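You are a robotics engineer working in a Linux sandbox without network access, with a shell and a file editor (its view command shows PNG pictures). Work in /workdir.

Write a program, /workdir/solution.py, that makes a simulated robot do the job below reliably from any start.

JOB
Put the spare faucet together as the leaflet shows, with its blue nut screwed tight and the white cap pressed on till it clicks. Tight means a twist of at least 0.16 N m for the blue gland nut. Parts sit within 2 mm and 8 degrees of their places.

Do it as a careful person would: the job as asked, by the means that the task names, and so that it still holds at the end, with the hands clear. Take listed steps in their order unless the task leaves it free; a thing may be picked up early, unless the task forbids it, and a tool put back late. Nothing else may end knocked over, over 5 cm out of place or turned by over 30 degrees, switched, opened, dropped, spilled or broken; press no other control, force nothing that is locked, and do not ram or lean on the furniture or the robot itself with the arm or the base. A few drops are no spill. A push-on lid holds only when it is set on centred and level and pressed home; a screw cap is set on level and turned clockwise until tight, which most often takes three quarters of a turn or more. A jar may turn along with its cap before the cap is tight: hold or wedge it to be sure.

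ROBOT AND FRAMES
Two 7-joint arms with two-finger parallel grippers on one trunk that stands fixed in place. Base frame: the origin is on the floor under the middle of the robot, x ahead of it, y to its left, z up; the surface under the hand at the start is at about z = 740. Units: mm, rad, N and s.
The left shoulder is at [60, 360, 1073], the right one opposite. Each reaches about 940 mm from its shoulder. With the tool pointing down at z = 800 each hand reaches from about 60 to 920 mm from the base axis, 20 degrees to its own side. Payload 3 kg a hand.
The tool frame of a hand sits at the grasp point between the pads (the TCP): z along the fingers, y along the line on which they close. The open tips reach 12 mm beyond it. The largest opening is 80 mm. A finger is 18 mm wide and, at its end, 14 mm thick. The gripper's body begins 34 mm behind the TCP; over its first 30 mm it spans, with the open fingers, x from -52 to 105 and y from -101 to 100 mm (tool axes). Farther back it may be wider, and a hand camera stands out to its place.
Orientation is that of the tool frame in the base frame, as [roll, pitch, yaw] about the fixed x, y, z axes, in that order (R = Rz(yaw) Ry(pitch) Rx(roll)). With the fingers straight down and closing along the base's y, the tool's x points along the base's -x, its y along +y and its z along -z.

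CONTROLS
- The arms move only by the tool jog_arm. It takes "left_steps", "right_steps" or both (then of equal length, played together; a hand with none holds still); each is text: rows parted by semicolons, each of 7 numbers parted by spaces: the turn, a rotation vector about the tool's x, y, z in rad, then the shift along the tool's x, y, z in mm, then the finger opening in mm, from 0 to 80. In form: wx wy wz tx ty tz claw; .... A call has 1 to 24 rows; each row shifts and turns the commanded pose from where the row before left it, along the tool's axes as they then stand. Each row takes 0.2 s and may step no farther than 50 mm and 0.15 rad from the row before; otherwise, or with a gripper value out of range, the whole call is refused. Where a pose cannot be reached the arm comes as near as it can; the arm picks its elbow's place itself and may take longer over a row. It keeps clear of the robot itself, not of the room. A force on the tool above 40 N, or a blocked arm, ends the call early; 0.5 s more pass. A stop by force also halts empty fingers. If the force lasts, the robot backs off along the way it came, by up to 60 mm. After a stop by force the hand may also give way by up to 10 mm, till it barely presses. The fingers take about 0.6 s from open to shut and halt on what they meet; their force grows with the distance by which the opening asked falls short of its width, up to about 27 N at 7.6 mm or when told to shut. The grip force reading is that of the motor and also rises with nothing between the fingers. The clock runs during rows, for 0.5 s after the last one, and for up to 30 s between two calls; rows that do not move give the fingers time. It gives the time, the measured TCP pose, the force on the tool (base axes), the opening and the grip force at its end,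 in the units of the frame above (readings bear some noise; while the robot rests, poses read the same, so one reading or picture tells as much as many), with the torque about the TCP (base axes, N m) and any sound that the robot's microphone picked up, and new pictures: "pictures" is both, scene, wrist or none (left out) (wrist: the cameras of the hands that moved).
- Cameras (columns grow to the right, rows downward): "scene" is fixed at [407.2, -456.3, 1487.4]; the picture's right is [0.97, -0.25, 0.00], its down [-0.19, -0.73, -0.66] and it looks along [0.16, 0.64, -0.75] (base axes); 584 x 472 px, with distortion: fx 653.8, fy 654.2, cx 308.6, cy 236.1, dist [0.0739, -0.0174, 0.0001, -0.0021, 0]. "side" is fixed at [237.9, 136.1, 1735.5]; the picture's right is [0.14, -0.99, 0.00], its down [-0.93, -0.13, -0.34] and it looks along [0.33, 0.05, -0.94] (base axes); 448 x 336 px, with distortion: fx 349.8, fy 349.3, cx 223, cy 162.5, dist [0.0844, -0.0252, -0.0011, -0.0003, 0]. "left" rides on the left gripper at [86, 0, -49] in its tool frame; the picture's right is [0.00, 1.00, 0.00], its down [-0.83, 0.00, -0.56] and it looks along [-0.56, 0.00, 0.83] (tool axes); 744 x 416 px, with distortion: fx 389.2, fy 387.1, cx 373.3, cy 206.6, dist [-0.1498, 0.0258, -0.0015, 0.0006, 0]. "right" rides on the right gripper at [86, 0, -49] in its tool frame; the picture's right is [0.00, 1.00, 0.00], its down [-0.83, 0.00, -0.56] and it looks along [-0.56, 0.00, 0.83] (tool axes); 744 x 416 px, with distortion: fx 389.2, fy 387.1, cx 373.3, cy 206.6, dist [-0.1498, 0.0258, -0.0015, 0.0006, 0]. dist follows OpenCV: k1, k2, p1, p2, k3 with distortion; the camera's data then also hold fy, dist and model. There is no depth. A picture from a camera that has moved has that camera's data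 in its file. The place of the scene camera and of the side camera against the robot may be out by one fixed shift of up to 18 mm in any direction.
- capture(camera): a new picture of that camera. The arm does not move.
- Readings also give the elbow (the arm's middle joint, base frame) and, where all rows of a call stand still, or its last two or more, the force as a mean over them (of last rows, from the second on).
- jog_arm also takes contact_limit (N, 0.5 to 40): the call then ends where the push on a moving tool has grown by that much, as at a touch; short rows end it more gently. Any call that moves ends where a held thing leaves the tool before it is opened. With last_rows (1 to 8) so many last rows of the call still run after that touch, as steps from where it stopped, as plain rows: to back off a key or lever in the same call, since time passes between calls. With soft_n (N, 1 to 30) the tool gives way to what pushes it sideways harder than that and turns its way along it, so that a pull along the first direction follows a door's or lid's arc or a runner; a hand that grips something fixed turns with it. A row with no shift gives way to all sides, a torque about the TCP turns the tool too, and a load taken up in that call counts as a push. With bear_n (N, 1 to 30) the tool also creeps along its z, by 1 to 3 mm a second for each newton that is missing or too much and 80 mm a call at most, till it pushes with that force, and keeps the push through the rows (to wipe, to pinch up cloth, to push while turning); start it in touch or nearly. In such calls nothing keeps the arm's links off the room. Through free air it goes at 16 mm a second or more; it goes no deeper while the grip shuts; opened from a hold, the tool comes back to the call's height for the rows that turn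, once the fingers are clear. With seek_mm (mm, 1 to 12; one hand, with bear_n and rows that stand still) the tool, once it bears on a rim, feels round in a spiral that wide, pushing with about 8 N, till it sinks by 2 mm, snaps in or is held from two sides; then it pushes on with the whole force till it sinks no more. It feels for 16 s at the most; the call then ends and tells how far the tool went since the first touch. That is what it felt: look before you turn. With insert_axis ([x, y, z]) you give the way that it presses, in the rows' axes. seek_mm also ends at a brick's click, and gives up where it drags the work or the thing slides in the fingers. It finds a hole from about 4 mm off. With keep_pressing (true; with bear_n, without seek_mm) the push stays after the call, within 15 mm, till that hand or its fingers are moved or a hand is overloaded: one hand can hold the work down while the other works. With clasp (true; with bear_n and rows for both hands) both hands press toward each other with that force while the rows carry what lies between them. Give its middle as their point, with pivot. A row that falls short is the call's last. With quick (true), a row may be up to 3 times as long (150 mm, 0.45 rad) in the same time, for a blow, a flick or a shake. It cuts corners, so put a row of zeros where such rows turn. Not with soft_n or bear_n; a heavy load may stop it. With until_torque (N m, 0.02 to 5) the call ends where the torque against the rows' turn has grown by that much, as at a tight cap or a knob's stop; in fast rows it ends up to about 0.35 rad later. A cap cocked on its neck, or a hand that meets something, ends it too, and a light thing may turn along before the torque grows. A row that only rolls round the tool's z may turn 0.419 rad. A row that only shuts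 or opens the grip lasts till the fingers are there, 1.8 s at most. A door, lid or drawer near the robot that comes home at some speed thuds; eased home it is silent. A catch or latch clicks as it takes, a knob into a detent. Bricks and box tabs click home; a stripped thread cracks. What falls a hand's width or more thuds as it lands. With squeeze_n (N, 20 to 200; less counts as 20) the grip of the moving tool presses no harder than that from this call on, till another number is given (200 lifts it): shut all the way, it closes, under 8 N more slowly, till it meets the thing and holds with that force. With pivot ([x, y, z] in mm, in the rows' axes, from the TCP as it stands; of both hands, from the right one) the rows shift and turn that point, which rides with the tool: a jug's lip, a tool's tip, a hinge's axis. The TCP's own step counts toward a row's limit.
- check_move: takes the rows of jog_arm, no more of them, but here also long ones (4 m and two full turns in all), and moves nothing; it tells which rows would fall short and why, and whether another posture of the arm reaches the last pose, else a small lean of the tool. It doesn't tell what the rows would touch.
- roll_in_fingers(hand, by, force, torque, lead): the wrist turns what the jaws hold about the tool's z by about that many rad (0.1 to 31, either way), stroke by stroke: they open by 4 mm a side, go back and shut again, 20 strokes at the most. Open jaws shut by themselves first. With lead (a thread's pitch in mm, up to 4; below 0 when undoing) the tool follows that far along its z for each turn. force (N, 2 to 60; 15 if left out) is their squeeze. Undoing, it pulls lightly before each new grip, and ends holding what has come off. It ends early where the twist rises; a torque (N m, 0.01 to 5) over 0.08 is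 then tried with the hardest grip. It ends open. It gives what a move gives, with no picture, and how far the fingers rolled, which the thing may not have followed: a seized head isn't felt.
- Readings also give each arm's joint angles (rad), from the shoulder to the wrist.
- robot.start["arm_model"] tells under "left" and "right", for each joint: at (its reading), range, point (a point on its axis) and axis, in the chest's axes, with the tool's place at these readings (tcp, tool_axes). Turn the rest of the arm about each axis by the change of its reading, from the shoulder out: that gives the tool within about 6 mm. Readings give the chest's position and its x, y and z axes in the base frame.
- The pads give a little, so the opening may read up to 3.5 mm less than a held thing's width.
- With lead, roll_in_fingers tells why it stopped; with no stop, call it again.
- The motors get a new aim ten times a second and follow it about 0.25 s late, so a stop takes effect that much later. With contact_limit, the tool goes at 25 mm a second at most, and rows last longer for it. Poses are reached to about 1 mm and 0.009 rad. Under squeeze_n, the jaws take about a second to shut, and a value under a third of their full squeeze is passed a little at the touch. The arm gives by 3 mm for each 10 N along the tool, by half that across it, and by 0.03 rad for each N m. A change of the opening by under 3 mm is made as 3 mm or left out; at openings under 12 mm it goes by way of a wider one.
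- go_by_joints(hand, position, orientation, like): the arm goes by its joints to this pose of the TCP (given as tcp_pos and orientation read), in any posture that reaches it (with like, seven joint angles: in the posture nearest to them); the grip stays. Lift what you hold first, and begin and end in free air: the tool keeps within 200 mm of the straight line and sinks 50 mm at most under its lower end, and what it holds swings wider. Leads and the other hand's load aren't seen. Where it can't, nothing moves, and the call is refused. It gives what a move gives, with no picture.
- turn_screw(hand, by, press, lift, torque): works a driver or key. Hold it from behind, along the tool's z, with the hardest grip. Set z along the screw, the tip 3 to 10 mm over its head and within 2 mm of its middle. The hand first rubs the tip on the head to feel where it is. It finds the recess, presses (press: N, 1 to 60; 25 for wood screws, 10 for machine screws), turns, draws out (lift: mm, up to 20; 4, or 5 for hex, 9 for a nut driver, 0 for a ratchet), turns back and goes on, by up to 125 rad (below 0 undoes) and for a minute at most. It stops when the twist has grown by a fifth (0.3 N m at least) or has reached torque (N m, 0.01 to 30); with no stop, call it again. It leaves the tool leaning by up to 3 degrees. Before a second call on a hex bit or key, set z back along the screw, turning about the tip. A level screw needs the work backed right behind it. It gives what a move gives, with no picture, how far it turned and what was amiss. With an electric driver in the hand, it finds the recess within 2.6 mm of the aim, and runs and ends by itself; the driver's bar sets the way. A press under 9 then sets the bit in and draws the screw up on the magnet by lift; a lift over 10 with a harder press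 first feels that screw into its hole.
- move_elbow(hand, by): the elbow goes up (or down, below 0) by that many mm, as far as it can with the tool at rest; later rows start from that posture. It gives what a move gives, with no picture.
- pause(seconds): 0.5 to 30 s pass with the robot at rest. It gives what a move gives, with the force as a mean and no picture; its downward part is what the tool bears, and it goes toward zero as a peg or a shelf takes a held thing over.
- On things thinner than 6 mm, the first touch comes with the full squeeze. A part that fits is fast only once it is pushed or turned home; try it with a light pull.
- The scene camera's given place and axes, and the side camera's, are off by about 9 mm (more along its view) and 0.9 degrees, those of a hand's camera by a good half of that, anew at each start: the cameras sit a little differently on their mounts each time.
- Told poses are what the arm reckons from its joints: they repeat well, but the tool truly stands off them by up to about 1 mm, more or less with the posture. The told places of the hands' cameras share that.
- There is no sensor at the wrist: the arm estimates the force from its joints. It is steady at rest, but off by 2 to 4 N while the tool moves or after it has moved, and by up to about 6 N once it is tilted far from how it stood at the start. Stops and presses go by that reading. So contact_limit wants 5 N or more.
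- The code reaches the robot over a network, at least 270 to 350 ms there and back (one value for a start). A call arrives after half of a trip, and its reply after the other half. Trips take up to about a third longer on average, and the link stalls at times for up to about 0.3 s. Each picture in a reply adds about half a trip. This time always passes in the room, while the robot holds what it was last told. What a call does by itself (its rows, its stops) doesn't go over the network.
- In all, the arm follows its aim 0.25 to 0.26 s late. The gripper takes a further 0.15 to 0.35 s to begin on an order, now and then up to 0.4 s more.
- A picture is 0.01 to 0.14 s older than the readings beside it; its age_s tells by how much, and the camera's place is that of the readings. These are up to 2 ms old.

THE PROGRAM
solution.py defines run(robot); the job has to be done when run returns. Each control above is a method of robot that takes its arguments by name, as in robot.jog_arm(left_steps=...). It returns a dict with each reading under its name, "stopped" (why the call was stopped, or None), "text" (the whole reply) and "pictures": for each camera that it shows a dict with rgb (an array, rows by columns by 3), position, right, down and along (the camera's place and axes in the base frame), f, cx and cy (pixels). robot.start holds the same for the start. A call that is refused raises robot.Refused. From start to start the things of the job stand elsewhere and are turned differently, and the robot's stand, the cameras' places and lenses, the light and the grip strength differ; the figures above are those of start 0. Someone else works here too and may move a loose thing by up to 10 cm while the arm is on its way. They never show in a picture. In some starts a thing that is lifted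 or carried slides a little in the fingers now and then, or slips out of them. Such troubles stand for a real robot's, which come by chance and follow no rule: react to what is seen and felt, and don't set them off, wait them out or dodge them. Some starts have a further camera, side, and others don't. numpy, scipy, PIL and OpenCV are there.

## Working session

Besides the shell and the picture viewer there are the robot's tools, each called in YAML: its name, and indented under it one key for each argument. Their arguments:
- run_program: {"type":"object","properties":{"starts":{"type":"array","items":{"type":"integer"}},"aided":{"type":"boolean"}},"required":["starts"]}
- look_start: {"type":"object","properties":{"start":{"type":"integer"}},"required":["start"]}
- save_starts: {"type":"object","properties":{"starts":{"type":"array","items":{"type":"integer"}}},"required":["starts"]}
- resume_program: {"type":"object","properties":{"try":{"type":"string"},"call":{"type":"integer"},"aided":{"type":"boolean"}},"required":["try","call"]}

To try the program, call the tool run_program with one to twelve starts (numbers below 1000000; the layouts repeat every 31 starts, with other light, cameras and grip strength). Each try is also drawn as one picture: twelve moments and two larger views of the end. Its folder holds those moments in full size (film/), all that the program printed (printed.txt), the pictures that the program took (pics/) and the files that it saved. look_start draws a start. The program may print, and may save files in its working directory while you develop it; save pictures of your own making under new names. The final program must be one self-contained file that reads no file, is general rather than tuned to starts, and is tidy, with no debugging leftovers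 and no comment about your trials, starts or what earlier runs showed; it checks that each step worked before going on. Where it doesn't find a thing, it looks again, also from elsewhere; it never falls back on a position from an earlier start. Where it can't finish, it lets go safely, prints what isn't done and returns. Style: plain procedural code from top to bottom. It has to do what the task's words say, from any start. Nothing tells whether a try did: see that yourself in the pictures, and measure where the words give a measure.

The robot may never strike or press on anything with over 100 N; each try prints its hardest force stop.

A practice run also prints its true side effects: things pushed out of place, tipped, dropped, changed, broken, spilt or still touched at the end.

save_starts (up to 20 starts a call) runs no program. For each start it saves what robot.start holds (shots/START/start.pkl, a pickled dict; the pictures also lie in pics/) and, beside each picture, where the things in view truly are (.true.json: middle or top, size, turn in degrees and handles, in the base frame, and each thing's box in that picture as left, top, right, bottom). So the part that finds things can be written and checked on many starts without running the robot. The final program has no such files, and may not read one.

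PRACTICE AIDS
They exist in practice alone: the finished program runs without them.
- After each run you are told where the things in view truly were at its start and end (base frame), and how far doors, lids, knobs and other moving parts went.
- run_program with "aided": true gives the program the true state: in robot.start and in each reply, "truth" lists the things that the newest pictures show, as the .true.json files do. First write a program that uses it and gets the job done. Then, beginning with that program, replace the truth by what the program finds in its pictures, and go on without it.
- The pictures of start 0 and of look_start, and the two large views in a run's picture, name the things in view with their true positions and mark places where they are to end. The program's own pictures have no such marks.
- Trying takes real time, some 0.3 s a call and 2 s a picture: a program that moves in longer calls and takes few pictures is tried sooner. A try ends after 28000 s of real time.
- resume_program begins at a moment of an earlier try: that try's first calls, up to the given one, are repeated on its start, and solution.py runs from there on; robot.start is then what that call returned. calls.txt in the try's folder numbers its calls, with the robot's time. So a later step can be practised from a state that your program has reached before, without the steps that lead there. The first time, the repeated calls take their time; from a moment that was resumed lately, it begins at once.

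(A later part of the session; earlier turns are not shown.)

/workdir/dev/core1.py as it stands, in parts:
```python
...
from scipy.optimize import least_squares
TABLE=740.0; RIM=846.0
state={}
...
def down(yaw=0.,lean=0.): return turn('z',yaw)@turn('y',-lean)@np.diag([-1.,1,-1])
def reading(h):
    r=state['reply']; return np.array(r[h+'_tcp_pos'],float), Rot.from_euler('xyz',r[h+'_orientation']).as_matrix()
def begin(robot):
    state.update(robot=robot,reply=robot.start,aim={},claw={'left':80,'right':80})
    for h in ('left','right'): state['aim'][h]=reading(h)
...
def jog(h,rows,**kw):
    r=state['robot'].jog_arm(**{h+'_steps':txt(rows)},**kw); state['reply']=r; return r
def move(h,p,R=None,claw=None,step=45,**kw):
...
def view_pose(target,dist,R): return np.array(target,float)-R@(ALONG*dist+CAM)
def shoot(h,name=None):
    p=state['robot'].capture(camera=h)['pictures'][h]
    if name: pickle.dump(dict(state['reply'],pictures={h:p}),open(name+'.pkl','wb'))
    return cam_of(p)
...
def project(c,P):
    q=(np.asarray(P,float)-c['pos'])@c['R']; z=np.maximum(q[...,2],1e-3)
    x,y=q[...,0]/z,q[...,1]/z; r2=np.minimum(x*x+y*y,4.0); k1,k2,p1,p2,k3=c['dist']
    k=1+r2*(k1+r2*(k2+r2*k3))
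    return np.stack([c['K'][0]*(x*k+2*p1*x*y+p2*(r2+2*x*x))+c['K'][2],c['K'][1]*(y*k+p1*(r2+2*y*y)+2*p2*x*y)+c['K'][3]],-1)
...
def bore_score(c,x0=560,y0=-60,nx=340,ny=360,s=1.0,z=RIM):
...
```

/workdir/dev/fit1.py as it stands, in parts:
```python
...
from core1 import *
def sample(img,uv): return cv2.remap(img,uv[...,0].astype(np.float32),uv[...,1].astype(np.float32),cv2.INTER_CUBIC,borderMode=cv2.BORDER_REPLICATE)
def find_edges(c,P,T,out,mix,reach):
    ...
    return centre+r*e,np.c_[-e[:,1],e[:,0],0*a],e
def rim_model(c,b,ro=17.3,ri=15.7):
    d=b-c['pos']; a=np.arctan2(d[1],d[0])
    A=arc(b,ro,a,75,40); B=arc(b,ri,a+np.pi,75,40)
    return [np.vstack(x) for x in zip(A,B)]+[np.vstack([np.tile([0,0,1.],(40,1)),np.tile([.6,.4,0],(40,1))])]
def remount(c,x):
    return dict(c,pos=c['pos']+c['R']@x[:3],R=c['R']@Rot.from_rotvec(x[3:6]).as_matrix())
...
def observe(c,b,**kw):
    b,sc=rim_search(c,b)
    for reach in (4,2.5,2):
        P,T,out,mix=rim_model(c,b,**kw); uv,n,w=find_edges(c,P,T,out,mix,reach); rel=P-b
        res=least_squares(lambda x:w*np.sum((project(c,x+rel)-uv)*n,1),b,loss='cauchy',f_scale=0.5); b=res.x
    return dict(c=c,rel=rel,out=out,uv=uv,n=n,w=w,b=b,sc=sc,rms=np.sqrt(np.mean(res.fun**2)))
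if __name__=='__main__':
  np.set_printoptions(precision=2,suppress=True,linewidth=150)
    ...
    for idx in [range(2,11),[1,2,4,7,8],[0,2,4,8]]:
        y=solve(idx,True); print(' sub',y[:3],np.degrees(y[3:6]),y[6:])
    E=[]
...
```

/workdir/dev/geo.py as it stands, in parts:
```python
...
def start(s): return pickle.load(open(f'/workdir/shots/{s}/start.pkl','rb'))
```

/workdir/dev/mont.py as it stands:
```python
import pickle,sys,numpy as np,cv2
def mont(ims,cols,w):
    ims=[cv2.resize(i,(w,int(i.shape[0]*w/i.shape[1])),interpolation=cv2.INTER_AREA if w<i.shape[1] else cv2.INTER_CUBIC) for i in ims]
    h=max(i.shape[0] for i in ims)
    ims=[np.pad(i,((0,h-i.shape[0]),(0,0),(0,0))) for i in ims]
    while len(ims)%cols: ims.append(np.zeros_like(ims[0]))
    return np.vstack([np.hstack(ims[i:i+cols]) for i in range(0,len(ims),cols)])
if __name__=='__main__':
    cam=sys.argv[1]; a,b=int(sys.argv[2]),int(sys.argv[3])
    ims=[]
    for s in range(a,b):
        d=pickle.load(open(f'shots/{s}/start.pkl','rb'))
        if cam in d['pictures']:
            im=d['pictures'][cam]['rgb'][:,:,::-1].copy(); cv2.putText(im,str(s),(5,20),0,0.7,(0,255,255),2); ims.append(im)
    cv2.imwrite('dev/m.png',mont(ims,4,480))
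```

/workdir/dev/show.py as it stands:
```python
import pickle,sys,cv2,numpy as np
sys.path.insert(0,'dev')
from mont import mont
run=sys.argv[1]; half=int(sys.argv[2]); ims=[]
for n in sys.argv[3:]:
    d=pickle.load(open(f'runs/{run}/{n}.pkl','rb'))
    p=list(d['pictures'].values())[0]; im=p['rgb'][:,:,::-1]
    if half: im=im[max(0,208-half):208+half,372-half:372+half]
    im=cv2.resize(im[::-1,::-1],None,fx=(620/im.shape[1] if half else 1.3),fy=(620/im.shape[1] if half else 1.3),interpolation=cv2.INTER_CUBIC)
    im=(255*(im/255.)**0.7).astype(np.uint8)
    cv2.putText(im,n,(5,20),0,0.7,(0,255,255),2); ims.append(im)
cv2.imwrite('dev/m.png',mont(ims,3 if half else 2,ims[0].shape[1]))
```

View /workdir/dev/m.png

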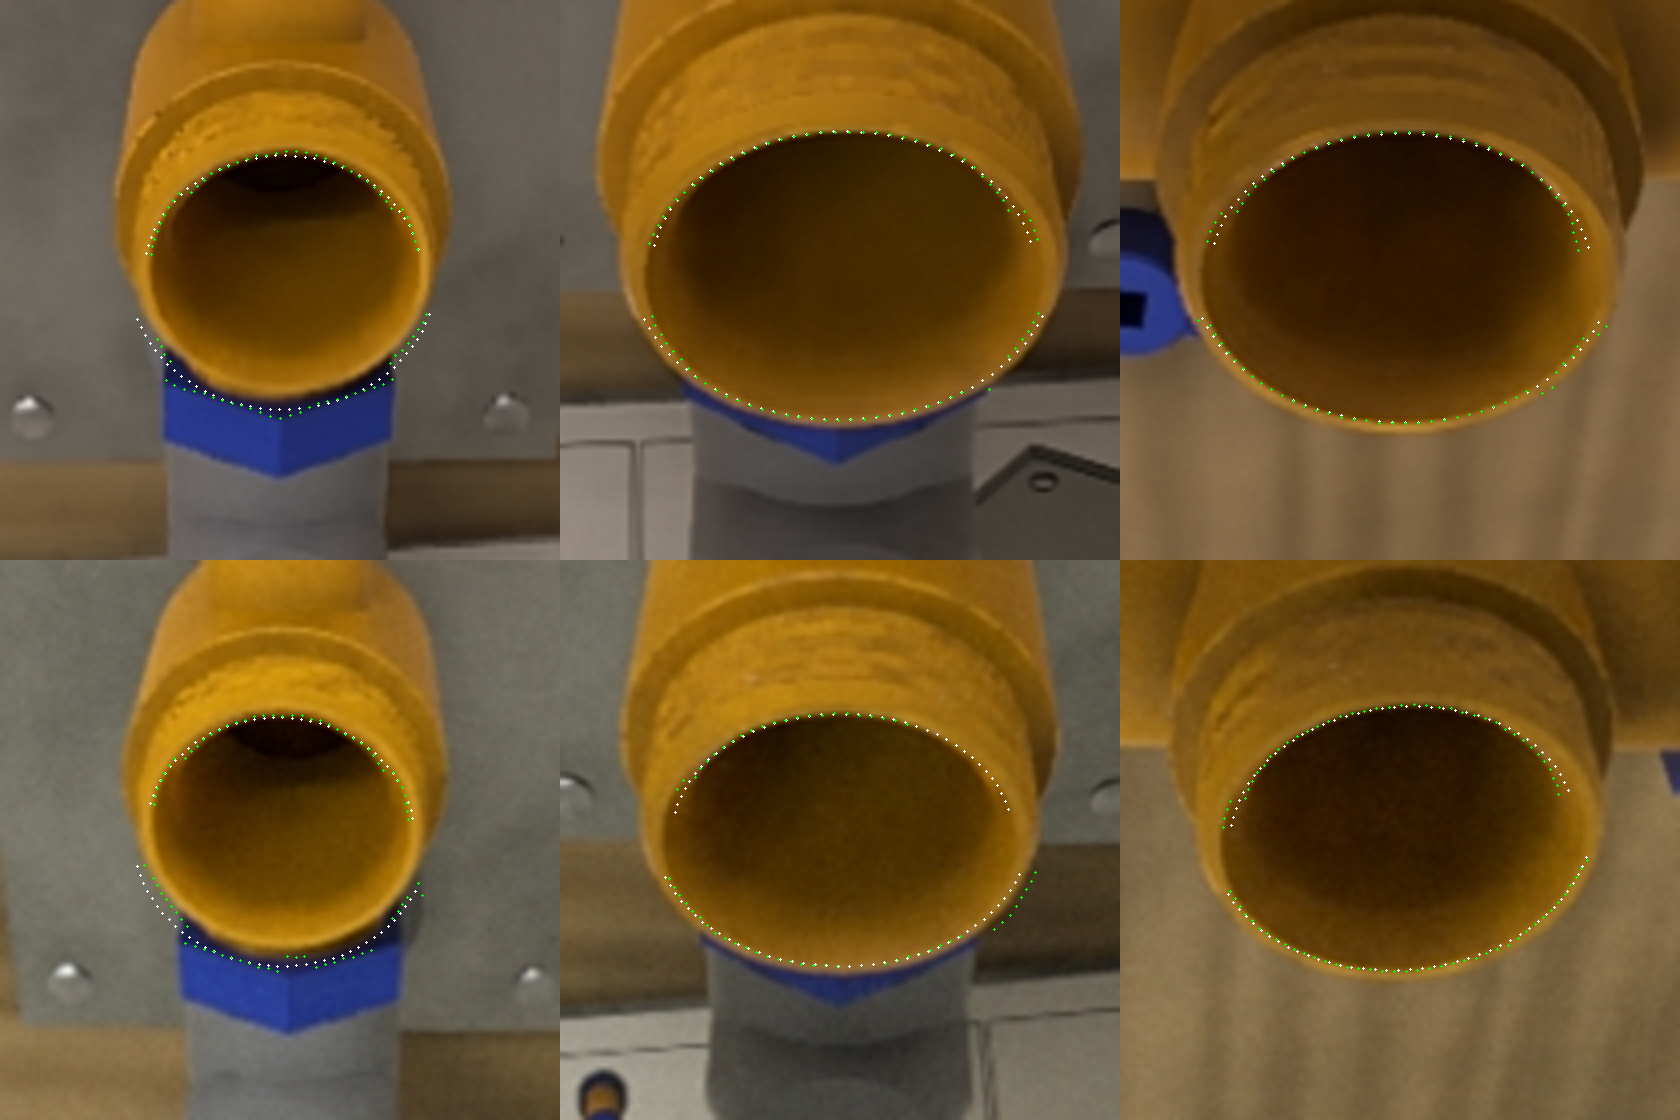

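```bash
cd /workdir; sed -i 's/np.tile(\[0,0,1.\],(40,1))/np.tile([-.6,0,.6],(40,1))/; s/ro=17.3,ri=15.7/ro=17.0,ri=15.7/; s/y=solve(idx,True)/y=solve(idx,False)/' dev/fit1.py; python3 dev/fit1.py
```

```text
2 score [0.97 1.   1.   0.84 0.98 0.99 1.   0.99 0.97 0.99 1.   0.99 1.   0.99 1.   0.97] 
 rms [0.46 0.58 0.48 0.6  0.79 0.52 0.49 0.4  0.65 0.6  0.54 0.29 0.77 0.49 0.35 0.37]
 all [-0.72 -1.28 -0.58] [0.08 0.63 0.7 ] [719.48 119.46   0.05  -0.12]
 sub [ 8.62 -0.57  0.15] [ 0.17 -2.83  5.64] [719.62 119.54   0.    -0.  ]
 sub [-1.46 -1.07 -0.74] [0.22 0.91 0.03] [719.48 119.48  -0.    -0.  ]
 sub [-0.93 -1.45 -0.4 ] [0.02 0.73 0.38] [719.48 119.5    0.    -0.  ]
[[-0.27  0.27 -0.2   0.05 -0.01  0.01 -0.26 -0.05  0.26  0.04 -0.16  0.07  0.04 -0.08 -0.1   0.18]
 [-0.17  0.04  0.1   0.17 -0.15  0.07 -0.09  0.11  0.03 -0.12  0.09  0.17  0.14 -0.27  0.07 -0.12]
 [-1.21  0.45  0.29  0.33  0.69 -1.11 -1.12 -0.41  0.32  0.25  0.2   0.14 -2.64 -0.02  0.32  0.75]]
109 score [0.95 1.   0.98 0.84 0.96 0.99 1.   0.99 0.96 0.99 0.98 0.98 0.99 0.99 0.98 0.94] 
 rms [0.35 0.41 0.5  0.66 0.73 0.48 0.48 0.49 0.63 0.67 0.62 0.58 0.8  0.54 0.52 0.31]
 all [-2.48 -1.6  -2.89] [-0.13  0.66  0.25] [719.72  70.2    0.04  -0.33]
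 sub [12.27 -0.5  -1.88] [ 0.04 -4.71  8.26] [719.75  70.15   0.    -0.  ]
 sub [-2.92 -1.65 -3.94] [-0.02  0.79  0.05] [719.7   70.13  -0.    -0.  ]
 sub [-3.44 -1.69 -3.8 ] [-0.06  0.97 -0.34] [719.72  70.14  -0.    -0.  ]
[[-0.22  0.37 -0.    0.13  0.02 -0.43  0.07 -0.2  -0.08 -0.06  0.07  0.15  0.11 -0.08 -0.34  0.18]
 [-0.36 -0.17 -0.04 -0.16  0.07  0.14 -0.03  0.25 -0.15 -0.07 -0.14  0.09 -0.31  0.13  0.67  0.33]
 [-3.18  0.72  0.34  0.19  0.15 -0.44 -1.34 -0.35  0.39  0.66  0.23 -0.19 -2.29 -0.09  0.45  0.39]]
117 score [1.   1.   0.95 0.92 0.89 0.98 0.99 0.99 0.98 0.99 0.94 0.93 0.98 0.96 0.99 0.95] 
 rms [0.37 0.44 0.48 0.62 0.64 0.52 0.48 0.53 0.65 0.64 0.5  0.26 0.53 0.5  0.29 0.49]
 all [ 0.02  1.1  -3.15] [-0.11 -0.13 -0.31] [820.12  70.15   0.05  -0.2 ]
 sub [-0.31  0.9  -3.75] [-0.12  0.   -0.33] [820.2   70.14  -0.    -0.  ]
 sub [-0.49  0.78 -3.58] [-0.21  0.06 -0.48] [820.23  70.18  -0.    -0.  ]
 sub [-0.04  1.04 -3.56] [-0.09 -0.16 -0.63] [820.2   70.21   0.    -0.  ]
[[-0.35  0.06 -0.04  0.09  0.05 -0.09  0.25  0.27  0.01  0.02 -0.23 -0.39 -0.02  0.01 -0.01  0.05]
 [-0.06  0.05  0.09 -0.17  0.09 -0.06  0.12 -0.19 -0.13  0.22 -0.09 -0.05  0.11 -0.05  0.24 -0.14]
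 [ 1.15 -0.19  0.23  0.39  0.21 -1.23 -0.51 -1.64  0.1   0.34  0.15 -0.03  0.01  0.34 -0.    0.55]]
119 score [0.96 0.94 0.46 0.47 0.45 0.85 0.93 0.89 0.45 0.53 0.43 0.71 0.75 0.7  0.89 0.67] 
 rms [0.52 0.59 0.55 0.56 0.75 0.47 0.39 0.46 0.65 0.58 0.55 0.23 0.81 0.54 0.33 0.24]
 all [-3.63  1.73 -9.47] [-0.1   0.05 -0.46] [669.44  70.12   0.13  -0.23]
 sub [-3.26  1.64 -9.93] [-0.07 -0.1  -0.5 ] [669.54  70.14   0.    -0.  ]
 sub [-1.69  1.46 -9.81] [-0.1  -0.67  0.38] [669.48  70.02   0.    -0.  ]
 sub [-3.99  1.07 -9.33] [-0.31  0.2  -0.39] [669.53  70.17   0.    -0.  ]
[[-0.55  0.27  0.02  0.05  0.19  0.07 -0.09 -0.08  0.07  0.1  -0.17 -0.1  -0.02 -0.05 -0.18 -0.02]
 [-0.39  0.03  0.01  0.26  0.09 -0.15  0.08  0.12  0.12 -0.4   0.08 -0.16  0.12 -0.07  0.2  -0.12]
 [-4.06 -0.33  0.37  0.15  0.36 -0.64 -0.98 -0.61  0.11  0.13  0.22  0.02 -1.98 -0.05  0.45  0.52]]
```

```bash
cd /workdir; python3 - <<'E'
src=open('dev/fit1.py').read()
body=src[src.index('def sample'):src.index("if __name__")].replace('ro=17.0,ri=15.7','ro=17.05,ri=15.5')
open('dev/core2.py','w').write(open('dev/core1.py').read().replace('RIM=846.0','RIM=845.0')+body+'''
def solve_mount(obs,b):
    def f(x):
        r=[o['w']*np.sum((project(remount(o['raw'],x),np.array([x[6],x[7],RIM])+o['rel'])-o['uv'])*o['n'],1) for o in obs]
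        return np.concatenate(r+[x[:3]/4*1.5,x[3:6]/0.008*1.5])
    x=least_squares(f,np.r_[np.zeros(6),b[:2]],loss='soft_l1',f_scale=0.5,x_scale=[1,1,1,.01,.01,.01,1,1]).x
    return x[:6],np.array([x[6],x[7],RIM])
def calibrate():
    move('right',[450,-400,1050],down())
    R=down(0,-12); move('left',view_pose([740,120,RIM],300,R),R)
    raw=shoot('left'); s,b=bore_score(raw); x=np.zeros(6); obs=[]
    for pose in [None,(0,0,110,0),(-20,-50,80,0),(0,0,70,-80),(0,0,70,80),(0,50,60,0),(0,0,40,0)]:
        if pose: move('left',b+pose[:3],down(pose[3])); raw=shoot('left')
        o=observe(remount(raw,x),b); o['raw']=raw; obs.append(o); x,b=solve_mount(obs,b)
    print('mount',np.round(x[:3],2),np.round(np.degrees(x[3:]),2),'bore',np.round(b,2),[round(o['sc'],2) for o in obs])
    state['mount']=x; state['bore']=b; pickle.dump((x,b),open('cal.pkl','wb'))
def rep(tag):
    r=state['reply']; print(tag,'t',r['clock'],r['left_tcp_pos'],r['left_orientation'],'F',r['left_contact_force'],'T',r['left_wrist_torque'],'op',r['left_opening'],r['left_gripper_force'],(r['stopped'] or '')[:70],[ (k,r[k]) for k in r if not k.startswith(('left_','right_','chest','left j')) and k not in('stopped','text','clock','truth','pictures')])
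def grip(h,w,**kw):
    state['claw'][h]=w; return jog(h,[[0]*6+[w]]*3,**kw)
def tr(name):
    r=state['robot'].capture(camera='left')
    for t in r['truth']:
        if name in t['name']: print('   truth',t['name'],t['centre'],t['yaw'],t['tilt'],t['foot_top_z'])
    pickle.dump(dict(state['reply'],pictures=r['pictures']),open('t_%s_%d.pkl'%(name,state['reply']['clock']),'wb'))
''')
E
cat dev/core2.py > solution.py; cat >> solution.py <<'E'
def run(robot):
    begin(robot); T={t['name']:t for t in robot.start['truth']}
    def get(k): return [t for n,t in T.items() if k in n][0]
    calibrate(); b=state['bore']; h='left'
    for name,tip,yaw in [('strainer',6,0),('seat',5.5,0),('disc',5.5,0),('spindle',26,0),('packing',5.5,0)]:
        c=np.array(get(name)['centre']); z=TABLE+12.25+tip
        if name=='spindle': yaw=-90
        move(h,[*reading(h)[0][:2],920]); move(h,[*c[:2],920],down(yaw),claw=45); move(h,[*c[:2],z+55]); shoot(h,name+'_pre')
        move(h,[*c[:2],z],step=20); grip(h,0); rep(name+' gripped')
        move(h,[*c[:2],920]); 
        z0=RIM+12.25+tip   # part's foot level with the rim
        up=25 if name!='packing' else 50
        move(h,[*b[:2],max(920,z0+up)],down()); move(h,[*b[:2],z0+up]); rep(' hover'); shoot(h,name+'_hover')
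        move(h,[*b[:2],z0+3],step=5,contact_limit=8); rep(' near')
        move(h,[*b[:2],RIM+12.25+0.7],step=1,contact_limit=8); rep(' in'); tr(name)
        grip(h,40); rep(' released')
        move(h,[*b[:2],930]); tr(name)
E
```

```text
(no output)
```

run_program:
  starts: [20]
  aided: true

```text
start 20: the program ran to its end; ended at 147 s after 96 calls; force stops 0; side effects: none; picture: runs/010_start20/film.png
truly, at the start (base frame, mm): steel strainer cup middle [531.0, 262.0, 746.0], turned 80.0 degrees; black seat ring middle [568.0, 22.0, 745.0], turned 43.0 degrees; white valve disc middle [608.0, 308.0, 745.0], turned -159.0 degrees; brass spindle middle [654.0, 245.0, 766.0], turned 83.0 degrees; red packing ring middle [758.0, 361.0, 745.0], turned 70.0 degrees; blue faucet lever middle [471.0, -68.0, 746.0], turned -19.0 degrees; blue gland nut middle [542.0, 177.0, 748.0], turned -139.0 degrees; white lever cap middle [466.0, 157.0, 746.0], turned 153.0 degrees
truly, at the end (base frame, mm): steel strainer cup middle [670.0, 120.0, 800.0], turned 98.0 degrees; black seat ring middle [544.0, 114.0, 745.0], turned 21.0 degrees; white valve disc middle [670.0, 120.0, 811.0], turned -161.0 degrees; brass spindle middle [670.0, 120.0, 843.0], turned 173.0 degrees; red packing ring middle [670.0, 120.0, 830.0], turned 70.0 degrees; blue faucet lever middle [471.0, -68.0, 746.0], turned -19.0 degrees; blue gland nut middle [542.0, 177.0, 748.0], turned -139.0 degrees; white lever cap middle [466.0, 157.0, 746.0], turned 153.0 degrees; faucet leaflet middle [908.0, 195.0, 873.0], turned -95.0 degrees; fan wheel middle [570.0, -410.0, 761.0], turned -90.0 degrees; blower side plate middle [737.0, -409.0, 765.0], turned -70.0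 degrees; blue blower case middle [687.0, -645.0, 770.0], turned -90.0 degrees
2, -3.14] F [0.7, 1.6, 2.6] T [-0.25, 0.2, 0.03] op 0.0 17.8  []
   truth black seat ring [544.0, 114.0, 745.0] 21.0 0 [740.0, 751.0]
 released t 68.9 [670.6, 120.1, 858.5] [3.14, -0.002, -3.14] F [0.7, 1.7, 2.6] T [-0.25, 0.19, 0.03] op 40.0 0.1  []
   truth black seat ring [544.0, 114.0, 745.0] 21.0 0 [740.0, 751.0]
disc gripped t 79.0 [608.1, 307.8, 757.6] [3.14, -0.002, -3.14] F [0.4, 2.2, -0.3] T [-0.26, 0.12, 0.11] op 26.3 23.2  []
 hover t 83.7 [670.0, 119.4, 887.8] [3.14, 0.0, -3.142] F [1.0, 0.4, 0.7] T [-0.03, 0.26, 0.05] op 26.3 22.9  []
 near t 86.1 [670.2, 120.0, 865.7] [3.14, -0.002, -3.142] F [0.6, 1.4, 0.0] T [-0.13, 0.1, 0.08] op 26.3 23.1  []
 in t 88.6 [670.0, 120.0, 857.8] [3.14, -0.002, -3.142] F [1.2, 0.7, 1.2] T [-0.12, 0.28, 0.11] op 26.3 22.9  []
   truth white valve disc [670.0, 120.0, 846.0] -159.0 0 [840.0, 851.0]
 released t 91.1 [670.0, 120.0, 857.8] [3.14, -0.002, -3.142] F [1.1, 0.7, 1.4] T [-0.12, 0.26, 0.12] op 40.3 0.1  []
   truth white valve disc [670.0, 120.0, 811.0] -161.0 0 [806.0, 817.0]
spindle gripped t 102.6 [654.0, 245.4, 778.3] [3.142, -0.002, 1.571] F [0.7, 0.6, 0.6] T [-0.06, -0.03, 0.15] op 11.2 23.3  []
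 hover t 108.6 [669.5, 119.8, 908.3] [-3.14, 0.0, 3.137] F [0.3, 0.1, 0.1] T [0.06, 0.09, 0.19] op 11.2 23.2  []
 near t 111.0 [669.9, 120.0, 886.2] [-3.14, -0.002, 3.137] F [0.7, 2.7, 0.7] T [-0.2, -0.01, 0.05] op 11.2 22.6  []
 in t 118.5 [670.2, 120.1, 857.3] [-3.14, 0.0, 3.137] F [-0.4, 1.2, -0.2] T [-0.12, 0.02, 0.05] op 11.2 23.3  []
   truth brass spindle [670.0, 120.0, 845.0] 172.0 0 [819.0, 872.0]
 released t 121.1 [670.3, 120.2, 857.3] [-3.14, 0.0, -3.14] F [-0.2, 1.1, 0.5] T [-0.06, 0.13, 0.08] op 40.3 0.0  []
   truth brass spindle [670.0, 120.0, 843.0] 173.0 0 [817.0, 870.0]
packing gripped t 132.0 [757.7, 361.1, 756.7] [-3.14, -0.002, -3.141] F [0.1, 1.5, -0.2] T [-0.23, -0.04, 0.04] op 26.5 23.1  []
 hover t 136.8 [670.6, 120.0, 912.4] [-3.14, 0.0, -3.141] F [1.8, 1.3, 1.1] T [-0.07, 0.21, -0.04] op 26.5 23.0  []
 near t 140.2 [670.5, 120.0, 864.5] [-3.14, -0.002, -3.141] F [-0.3, 2.0, 1.2] T [-0.06, 0.09, 0.27] op 26.5 22.9  []
 in t 142.7 [670.3, 119.8, 857.1] [3.141, 0.0, -3.141] F [-0.2, 0.9, 1.7] T [-0.07, 0.29, 0.04] op 26.5 23.3  []
   truth red packing ring [671.0, 120.0, 846.0] 71.0 0 [841.0, 852.0]
 released t 144.9 [670.3, 119.8, 857.1] [3.141, 0.0, -3.139] F [1.4, 1.0, -0.1] T [-0.11, 0.27, 0.01] op 39.5 0.1  []
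   truth red packing ring [670.0, 120.0, 830.0] 70.0 0 [825.0, 836.0]
```

```bash
cd /workdir; head -c 3300 runs/010_start20/printed.txt; python3 dev/show.py 010_start20 0 strainer_pre strainer_hover disc_hover spindle_pre spindle_hover packing_hover
```

```text
mount [ 0.79 -6.2  -0.31] [ 0.02 -0.05 -0.31] bore [670.1 119.8 845. ] [np.float64(0.93), np.float64(1.0), np.float64(0.99), np.float64(0.97), np.float64(0.99), np.float64(0.99), np.float64(1.0)]
strainer gripped t 35.3 [531.0, 262.4, 758.4] [3.14, -0.002, -3.14] F [0.8, 1.5, 0.1] T [-0.28, 0.12, 0.06] op 26.3 23.1  []
 hover t 39.9 [670.8, 119.7, 888.6] [3.14, 0.0, 3.141] F [0.4, 1.1, 0.0] T [-0.02, 0.03, 0.15] op 26.3 23.9  []
 near t 42.3 [670.3, 119.6, 865.7] [3.14, -0.002, -3.14] F [0.1, 1.2, 0.3] T [0.01, 0.2, 0.1] op 26.3 22.7  []
 in t 44.9 [670.2, 119.9, 858.4] [3.14, -0.002, -3.14] F [-2.3, 0.8, -0.2] T [-0.04, -0.09, 0.06] op 26.3 23.2  []
   truth steel strainer cup [670.0, 120.0, 846.0] 80.0 0 [840.0, 852.0]
 released t 47.3 [670.2, 119.9, 858.4] [3.14, -0.002, -3.14] F [-2.3, 0.8, -0.1] T [-0.03, -0.1, 0.06] op 40.3 0.1  []
   truth steel strainer cup [670.0, 120.0, 800.0] 98.0 0 [794.0, 806.0]
seat gripped t 57.1 [568.2, 22.1, 757.5] [3.14, -0.002, -3.14] F [1.4, 1.6, -0.1] T [-0.29, 0.33, 0.19] op 0.0 17.6  []
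 hover t 61.6 [669.9, 119.8, 888.3] [3.14, -0.002, 3.141] F [-0.3, 1.1, 0.1] T [-0.23, 0.08, -0.01] op 0.0 17.4  []
 near t 64.0 [670.5, 119.9, 865.9] [3.14, -0.002, -3.14] F [0.2, 0.5, 1.1] T [-0.06, 0.1, 0.3] op 0.0 17.8  []
 in t 66.5 [670.6, 120.1, 858.4] [3.14, -0.002, -3.14] F [0.7, 1.6, 2.6] T [-0.25, 0.2, 0.03] op 0.0 17.8  []
   truth black seat ring [544.0, 114.0, 745.0] 21.0 0 [740.0, 751.0]
 released t 68.9 [670.6, 120.1, 858.5] [3.14, -0.002, -3.14] F [0.7, 1.7, 2.6] T [-0.25, 0.19, 0.03] op 40.0 0.1  []
   truth black seat ring [544.0, 114.0, 745.0] 21.0 0 [740.0, 751.0]
disc gripped t 79.0 [608.1, 307.8, 757.6] [3.14, -0.002, -3.14] F [0.4, 2.2, -0.3] T [-0.26, 0.12, 0.11] op 26.3 23.2  []
 hover t 83.7 [670.0, 119.4, 887.8] [3.14, 0.0, -3.142] F [1.0, 0.4, 0.7] T [-0.03, 0.26, 0.05] op 26.3 22.9  []
 near t 86.1 [670.2, 120.0, 865.7] [3.14, -0.002, -3.142] F [0.6, 1.4, 0.0] T [-0.13, 0.1, 0.08] op 26.3 23.1  []
 in t 88.6 [670.0, 120.0, 857.8] [3.14, -0.002, -3.142] F [1.2, 0.7, 1.2] T [-0.12, 0.28, 0.11] op 26.3 22.9  []
   truth white valve disc [670.0, 120.0, 846.0] -159.0 0 [840.0, 851.0]
 released t 91.1 [670.0, 120.0, 857.8] [3.14, -0.002, -3.142] F [1.1, 0.7, 1.4] T [-0.12, 0.26, 0.12] op 40.3 0.1  []
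   truth white valve disc [670.0, 120.0, 811.0] -161.0 0 [806.0, 817.0]
spindle gripped t 102.6 [654.0, 245.4, 778.3] [3.142, -0.002, 1.571] F [0.7, 0.6, 0.6] T [-0.06, -0.03, 0.15] op 11.2 23.3  []
 hover t 108.6 [669.5, 119.8, 908.3] [-3.14, 0.0, 3.137] F [0.3, 0.1, 0.1] T [0.06, 0.09, 0.19] op 11.2 23.2  []
 near t 111.0 [669.9, 120.0, 886.2] [-3.14, -0.002, 3.137] F [0.7, 2.7, 0.7] T [-0.2, -0.01, 0.05] op 11.2 22.6  []
 in t 118.5 [670.2, 120.1, 857.3] [-3.14, 0.0, 3.137] F [-0.4, 1.2, -0.2] T [-0.12, 0.02, 0.05] op 11.2 23.3  []
   truth brass spindle [670.0, 120.0, 845.0] 172.0 0 [819.0, 872.0]
 released t 121.1 [670.3, 120.2, 857.3] [-3.14, 0.0, -3.14] F [-0.2, 1.1, 0.5] T [-0.06, 0.13, 0.08] op 40.3 0.0  []
   truth brass spindle [670.0, 120.0, 843.0] 173.0 0 [817.0, 870.0]
packing gripped t 132.0 [757.7, 361.1, 756.7] [-3.14, -0.002, -3.141] F [0.1, 1.5, -0.2] T [-0.23, -0.04, 0.04] op 26.5 23.1  []
 hover t 136.8 [670.6, 120.0, 912.4] [-3.14, 0.0, -3.141] F [1.8, 1.3, 1.1] T [-0.07, 0.21,
```

View /workdir/dev/m.png

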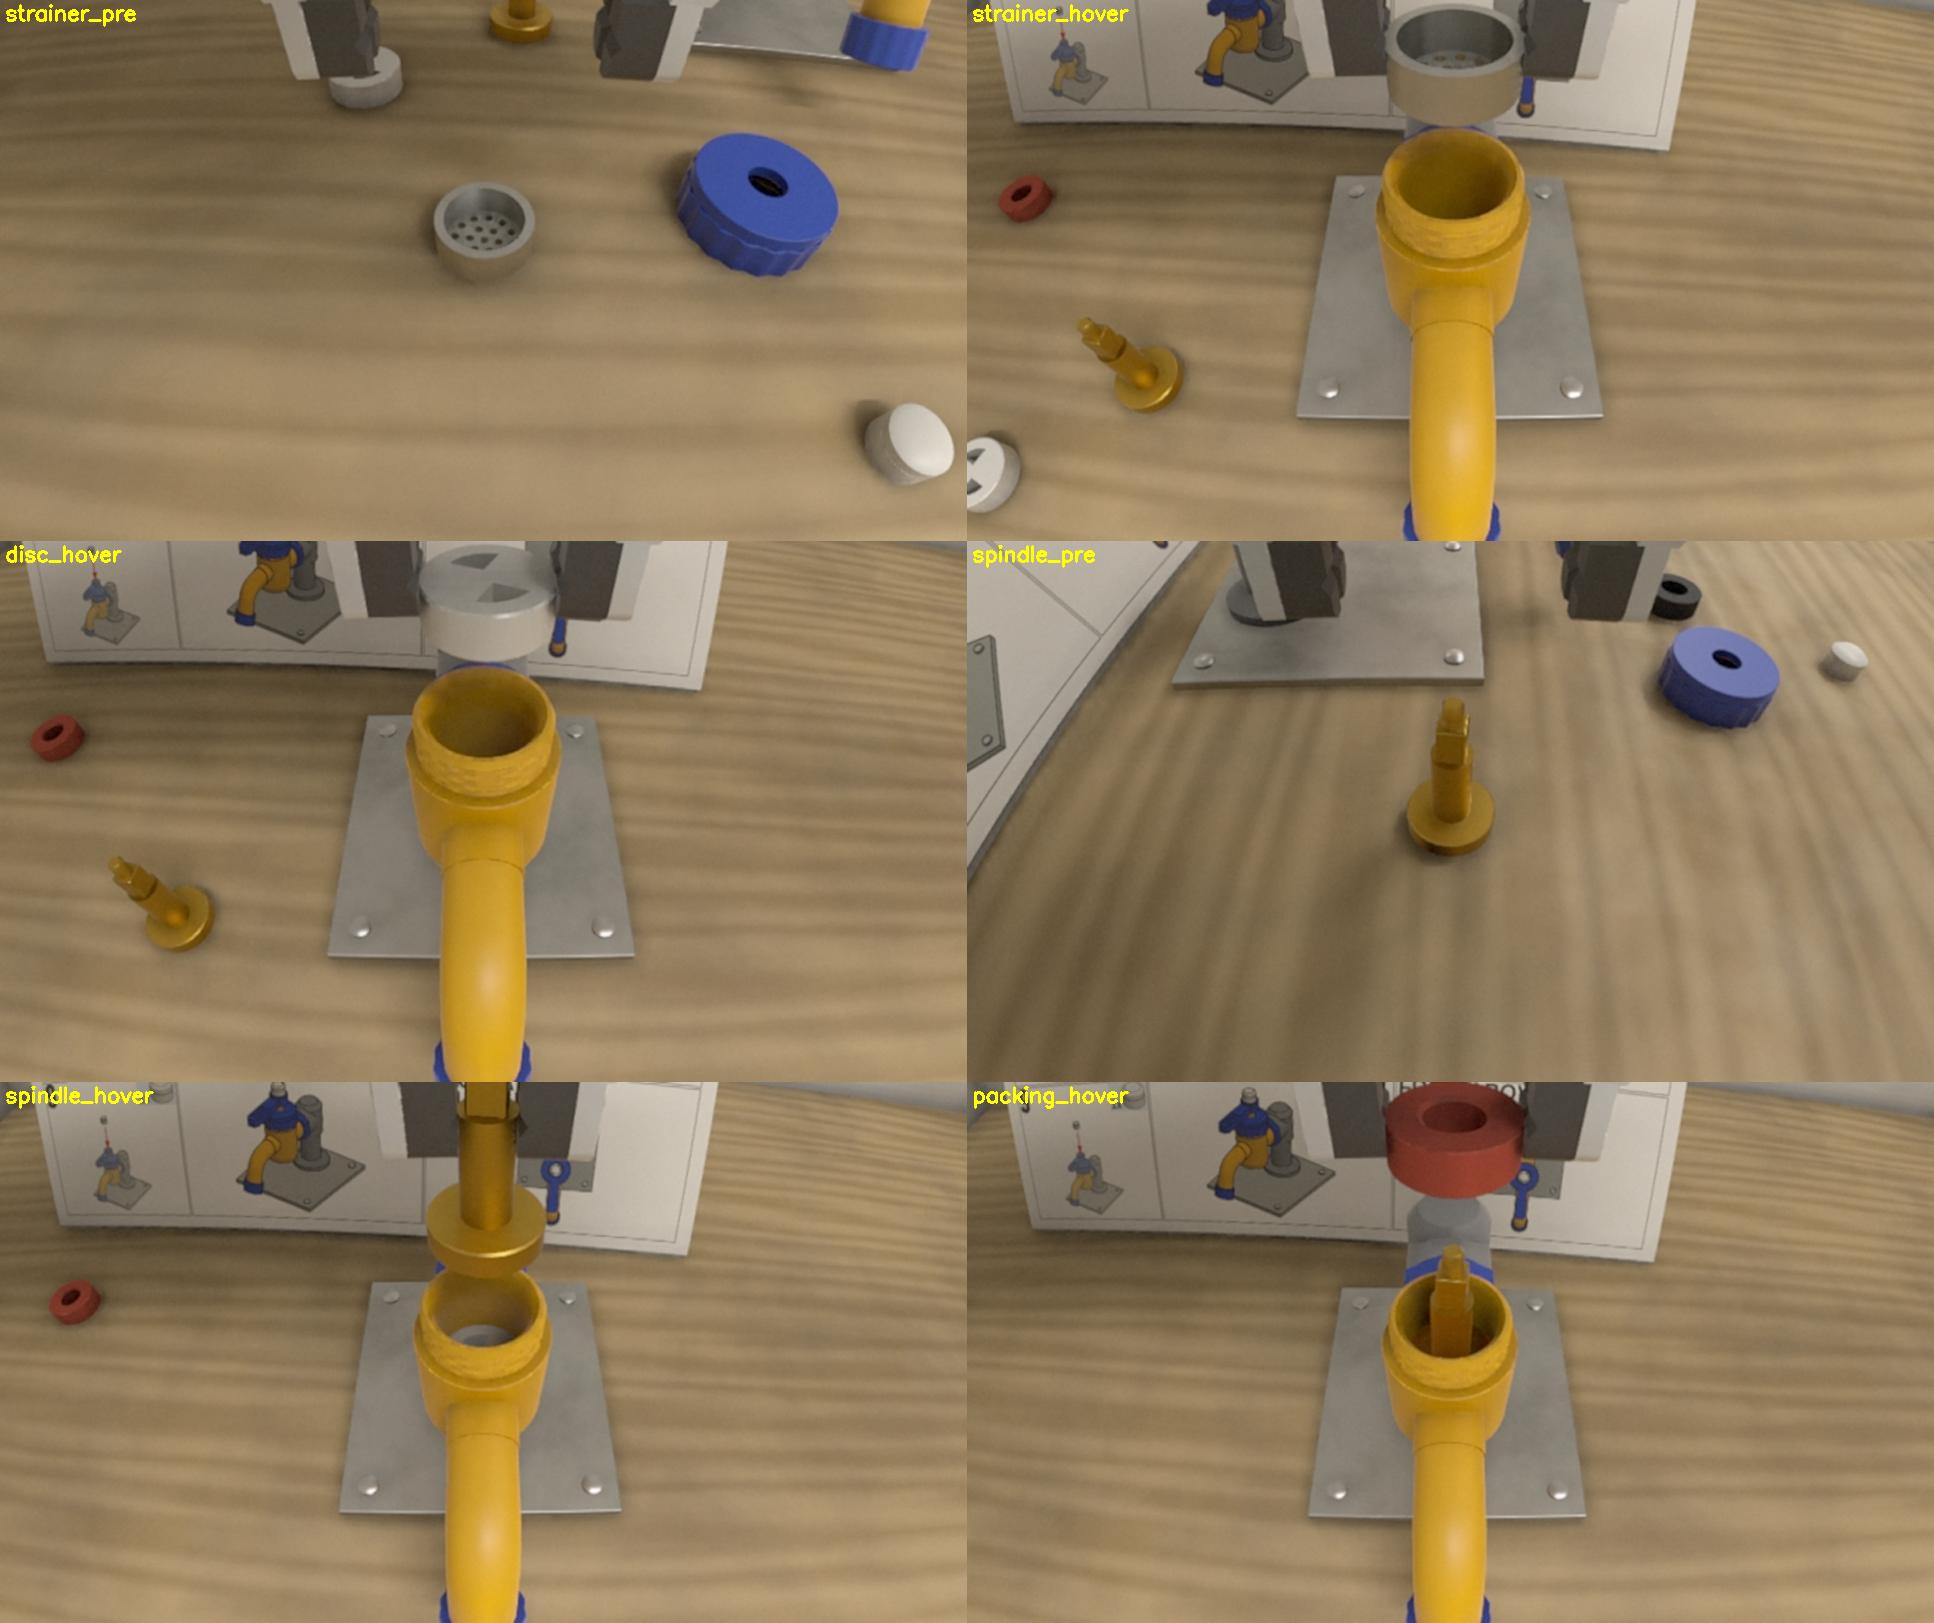

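```bash
cd /workdir; cat >> dev/core2.py <<'E'
def truth(name):
    for cam in ['left','scene','side']:
        try: r=state['robot'].capture(camera=cam)
        except Exception: continue
        for t in r['truth']:
            if name in t['name']: state.setdefault('T',{})[name]=t; return t
    return state['T'][name]
def pick(name,tip,yaw,off=(0,0),claw=45):
    h='left'; z=TABLE+12.25+tip
    c=np.array([t for n,t in state['T0'].items() if name in n][0]['centre'])
    move(h,[*reading(h)[0][:2],920]); move(h,[*c[:2],920],down(yaw),claw=claw)
    while True:
        move(h,[*(c[:2]+off),z+55]); c2=np.array(truth(name)['centre'])
        if np.linalg.norm(c2-c)<3: break
        print('moved',c,c2); c=c2
    shoot(h,name+'_pre')
    move(h,[*(c[:2]+off),z],step=20); grip(h,0); rep(name+' gripped')
    move(h,[*c[:2],920])
E
cat dev/core2.py > solution.py; cat >> solution.py <<'E'
def run(robot):
    begin(robot); state['T0']={t['name']:t for t in robot.start['truth']}
    calibrate(); b=state['bore']; h='left'
    for name,tip,yaw in [('strainer',6,0),('seat',5.5,0),('disc',5.5,0),('spindle',26,-90),('packing',5.5,0)]:
        if name=='spindle': yaw=-97
        pick(name,tip,yaw)
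        z0=RIM+12.25+tip   # part's foot level with the rim
        up=25 if name!='packing' else 55
        move(h,[*b[:2],max(920,z0+up)],down()); move(h,[*b[:2],z0+up]); shoot(h,name+'_hover')
        move(h,[*b[:2],z0+3],step=5,contact_limit=8)
        move(h,[*b[:2],RIM+12.25+0.7],step=1,contact_limit=8); rep(' in')
        grip(h,40)
        move(h,[*b[:2],930]); tr(name)
    pick('nut',6,0,claw=60)
    z0=RIM+12.25+6
    move(h,[*b[:2],z0+60],down(60)); shoot(h,'nut_hover')
    move(h,[*b[:2],z0+3],step=3,contact_limit=8); rep('near'); tr('nut')
    move(h,[*b[:2],z0-15],step=1,contact_limit=8); rep('on'); tr('nut')
    for i in range(6):
        jog(h,[[0,0,0.1,0,0,0,0]]*4,bear_n=5,until_torque=0.25); rep('turn'); tr('nut')
        if state['reply']['stopped']: break
    tr('spindle'); tr('packing')
E
```

```text
(no output)
```

run_program:
  starts: [20]
  aided: true

```text
start 20: the program ran to its end; ended at 191 s after 127 calls; force stops 0; side effects: tp nut is still touched; picture: runs/011_start20/film.png
truly, at the start (base frame, mm): steel strainer cup middle [531.0, 262.0, 746.0], turned 80.0 degrees; black seat ring middle [568.0, 22.0, 745.0], turned 43.0 degrees; white valve disc middle [608.0, 308.0, 745.0], turned -159.0 degrees; brass spindle middle [654.0, 245.0, 766.0], turned 83.0 degrees; red packing ring middle [758.0, 361.0, 745.0], turned 70.0 degrees; blue faucet lever middle [471.0, -68.0, 746.0], turned -19.0 degrees; blue gland nut middle [542.0, 177.0, 748.0], turned -139.0 degrees; white lever cap middle [466.0, 157.0, 746.0], turned 153.0 degrees
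truly, at the end (base frame, mm): steel strainer cup middle [670.0, 120.0, 800.0], turned 76.0 degrees; black seat ring middle [670.0, 120.0, 811.0], turned 37.0 degrees; white valve disc middle [670.0, 120.0, 822.0], turned -159.0 degrees; brass spindle middle [670.0, 120.0, 854.0], turned 175.0 degrees; red packing ring middle [670.0, 120.0, 841.0], turned 75.0 degrees; blue faucet lever middle [471.0, -68.0, 746.0], turned -19.0 degrees; blue gland nut middle [670.0, 120.0, 849.0], turned 147.0 degrees; white lever cap middle [466.0, 157.0, 746.0], turned 153.0 degrees; faucet leaflet middle [908.0, 195.0, 873.0], turned -95.0 degrees; fan wheel middle [570.0, -410.0, 761.0], turned -90.0 degrees; blower side plate middle [737.0, -409.0, 765.0], turned -70.0 degrees; blue blower case middle [687.0, -645.0, 770.0], turned -90.0 degrees
force on the tool changed by as much as was asked; the commanded pose now lies on the row's line, as far along as the tool got
 in t 150.1 [670.4, 119.4, 859.3] [3.141, 0.005, -3.138] F [0.2, 5.7, 5.2] T [-0.15, 0.16, 0.04] op 26.3 22.9  []
   truth red packing ring [670.0, 120.0, 841.0] 75.0 0 [836.0, 847.0]
nut gripped t 162.8 [541.3, 175.1, 757.2] [-3.142, 0.0, -3.138] F [1.8, 0.2, 1.7] T [0.01, 0.3, 0.04] op 43.7 23.0  []
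near t 172.3 [669.5, 118.7, 864.9] [-3.136, -0.002, -2.093] F [0.7, 1.3, 1.4] T [-0.18, 0.0, 0.05] op 43.7 22.8  []
   truth blue gland nut [670.0, 120.0, 856.0] -79.0 0 [848.0, 865.0]
  move short left [670.1 119.8 848.2] [-0.8 -0.8 10.8] stopped in row 8 (left hand): the force on the tool changed by as much as was asked; the commanded pose now lies on the row's line, as far along as the tool got
on t 175.3 [669.3, 119.0, 859.0] [-3.138, -0.002, -2.093] F [0.7, 1.6, 0.3] T [-0.04, 0.08, 0.18] op 43.4 22.7 stopped in row 8 (left hand): the force on the tool changed by as much [('stopped in row 8 (left hand)', "the force on the tool changed by as much as was asked; the commanded pose now lies on the row's line, as far along as the tool got")]
   truth blue gland nut [670.0, 120.0, 850.0] -78.0 0 [841.0, 858.0]
turn t 177.5 [669.0, 119.3, 858.8] [-3.14, -0.002, -2.491] F [-4.6, 4.1, 6.2] T [-0.3, 0.05, 0.04] op 43.4 22.8  []
   truth blue gland nut [670.0, 120.0, 850.0] -100.0 0 [841.0, 858.0]
turn t 180.0 [668.7, 119.9, 858.5] [-3.138, -0.004, -2.892] F [-4.0, 4.8, 4.8] T [-0.1, 0.11, 0.01] op 43.4 22.6  []
   truth blue gland nut [670.0, 120.0, 850.0] -123.0 0 [841.0, 858.0]
turn t 182.6 [668.6, 120.3, 858.5] [-3.137, -0.004, 2.993] F [-3.3, 4.9, 3.1] T [-0.26, 0.0, 0.16] op 43.4 22.6  []
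   truth blue gland nut [670.0, 120.0, 850.0] -146.0 0 [841.0, 858.0]
turn t 184.8 [669.1, 120.6, 858.5] [-3.138, 0.0, 2.595] F [-3.1, 7.1, 5.7] T [-0.15, 0.15, 0.07] op 43.2 21.7  []
   truth blue gland nut [670.0, 120.0, 849.0] -168.0 0 [841.0, 858.0]
turn t 187.0 [669.5, 121.0, 858.3] [-3.138, 0.0, 2.194] F [-3.0, 6.0, 3.7] T [-0.27, -0.12, 0.0] op 43.2 22.1  []
   truth blue gland nut [670.0, 120.0, 849.0] 170.0 0 [841.0, 858.0]
turn t 189.2 [670.0, 121.2, 858.2] [-3.136, 0.002, 1.792] F [-3.6, 6.0, 6.3] T [-0.12, 0.08, 0.01] op 43.2 21.9  []
   truth blue gland nut [670.0, 120.0, 849.0] 147.0 0 [841.0, 858.0]
   truth brass spindle [670.0, 120.0, 854.0] 175.0 0 [828.0, 881.0]
   truth red packing ring [670.0, 120.0, 841.0] 75.0 0 [836.0, 847.0]
```

```bash
cd /workdir; head -c 3000 runs/011_start20/printed.txt; tail -3 runs/011_start20/calls.txt
```

```text
mount [ 1.19 -6.11 -0.16] [ 0.06 -0.2  -0.25] bore [670.09 119.84 845.  ] [np.float64(0.94), np.float64(1.0), np.float64(0.99), np.float64(0.97), np.float64(0.99), np.float64(0.99), np.float64(1.0)]
strainer gripped t 34.7 [530.4, 261.6, 757.9] [3.14, 0.001, -3.14] F [0.5, 1.7, 3.1] T [-0.14, 0.17, 0.09] op 26.5 22.9  []
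 in t 44.5 [669.8, 120.0, 858.0] [3.14, 0.001, -3.141] F [1.0, 1.4, 0.8] T [-0.05, 0.13, 0.21] op 26.3 22.8  []
   truth steel strainer cup [670.0, 120.0, 800.0] 76.0 0 [794.0, 806.0]
moved [568.  22. 745.] [567. -22. 746.]
moved [567. -22. 746.] [567. -36. 745.]
seat gripped t 61.7 [567.0, -35.5, 757.5] [3.14, 0.001, -3.14] F [1.0, 2.0, 1.3] T [-0.26, 0.14, 0.19] op 26.0 22.5  []
 in t 71.4 [670.0, 120.5, 858.2] [3.14, 0.001, -3.14] F [1.1, 1.4, 1.3] T [-0.13, 0.08, 0.17] op 25.7 23.3  []
   truth black seat ring [670.0, 120.0, 811.0] 38.0 0 [806.0, 817.0]
disc gripped t 83.9 [607.7, 308.5, 757.2] [3.14, 0.002, -3.142] F [0.1, 1.8, 0.7] T [-0.16, 0.1, 0.14] op 26.3 23.1  []
 in t 93.3 [669.7, 120.8, 857.8] [3.14, 0.002, -3.142] F [1.2, 0.4, 0.9] T [-0.16, 0.12, 0.21] op 26.3 23.1  []
   truth white valve disc [670.0, 120.0, 822.0] -159.0 0 [817.0, 828.0]
spindle gripped t 107.5 [653.6, 245.5, 778.2] [3.14, 0.002, 1.447] F [0.3, 2.1, 1.5] T [-0.14, -0.04, 0.18] op 11.2 23.2  []
  move short left [670.1 119.8 858. ] [0.7 0.4 8.6] stopped in row 24 (left hand): the force on the tool changed by as much as was asked; the commanded pose now lies on the row's line, as far along as the tool got
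 in t 122.2 [670.8, 120.2, 866.6] [3.138, 0.0, 3.136] F [0.8, 1.1, 1.7] T [-0.31, 0.05, 0.1] op 11.2 22.6 stopped in row 24 (left hand): the force on the tool changed by as muc [('stopped in row 24 (left hand)', "the force on the tool changed by as much as was asked; the commanded pose now lies on the row's line, as far along as the tool got")]
   truth brass spindle [670.0, 120.0, 854.0] 175.0 0 [828.0, 881.0]
  move short left [758. 361. 920.] [-2.4  0.1 -0.7] None
packing gripped t 135.1 [758.1, 362.2, 757.2] [-3.141, 0.0, -3.14] F [0.6, 1.4, -0.2] T [-0.14, 0.03, 0.07] op 26.3 23.2  []
  move short left [670.1 119.8 920. ] [ 2.1  1.7 -0.5] None
  move short left [670.1 119.8 865.8] [ 0.2 -0.9 12.5] stopped in row 11 (left hand): the force on the tool changed by as much as was asked; the commanded pose now lies on the row's line, as far along as the tool got
 in t 150.1 [670.4, 119.4, 859.3] [3.141, 0.005, -3.138] F [0.2, 5.7, 5.2] T [-0.15, 0.16, 0.04] op 26.3 22.9  []
   truth red packing ring [670.0, 120.0, 841.0] 75.0 0 [836.0, 847.0]
nut gripped t 162.8 [541.3, 175.1, 757.2] [-3.142, 0.0, -3.138] F [1.8, 0.2, 1.7] T [0.01, 0.3, 0.04] op 43.7 23.0  []
near t 172.3 [669.5, 118.7, 864.9] [-3.136, -0.002, -2.093] F [0.7, 1.3, 1.4] T [-0.18, 0.0, 0.05] op 43.7 22.8  []
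   truth blue gland nut [670.0, 120.0, 856.0] -79.0 0 [848.0, 865.0]
  move short left [670.1 119.8 848.2] [-0.8 -0.8 10.8] stopped in row 8 (left hand): the force on the tool c125 189.6 s capture
126 190.1 s capture
127 190.6 s capture
```

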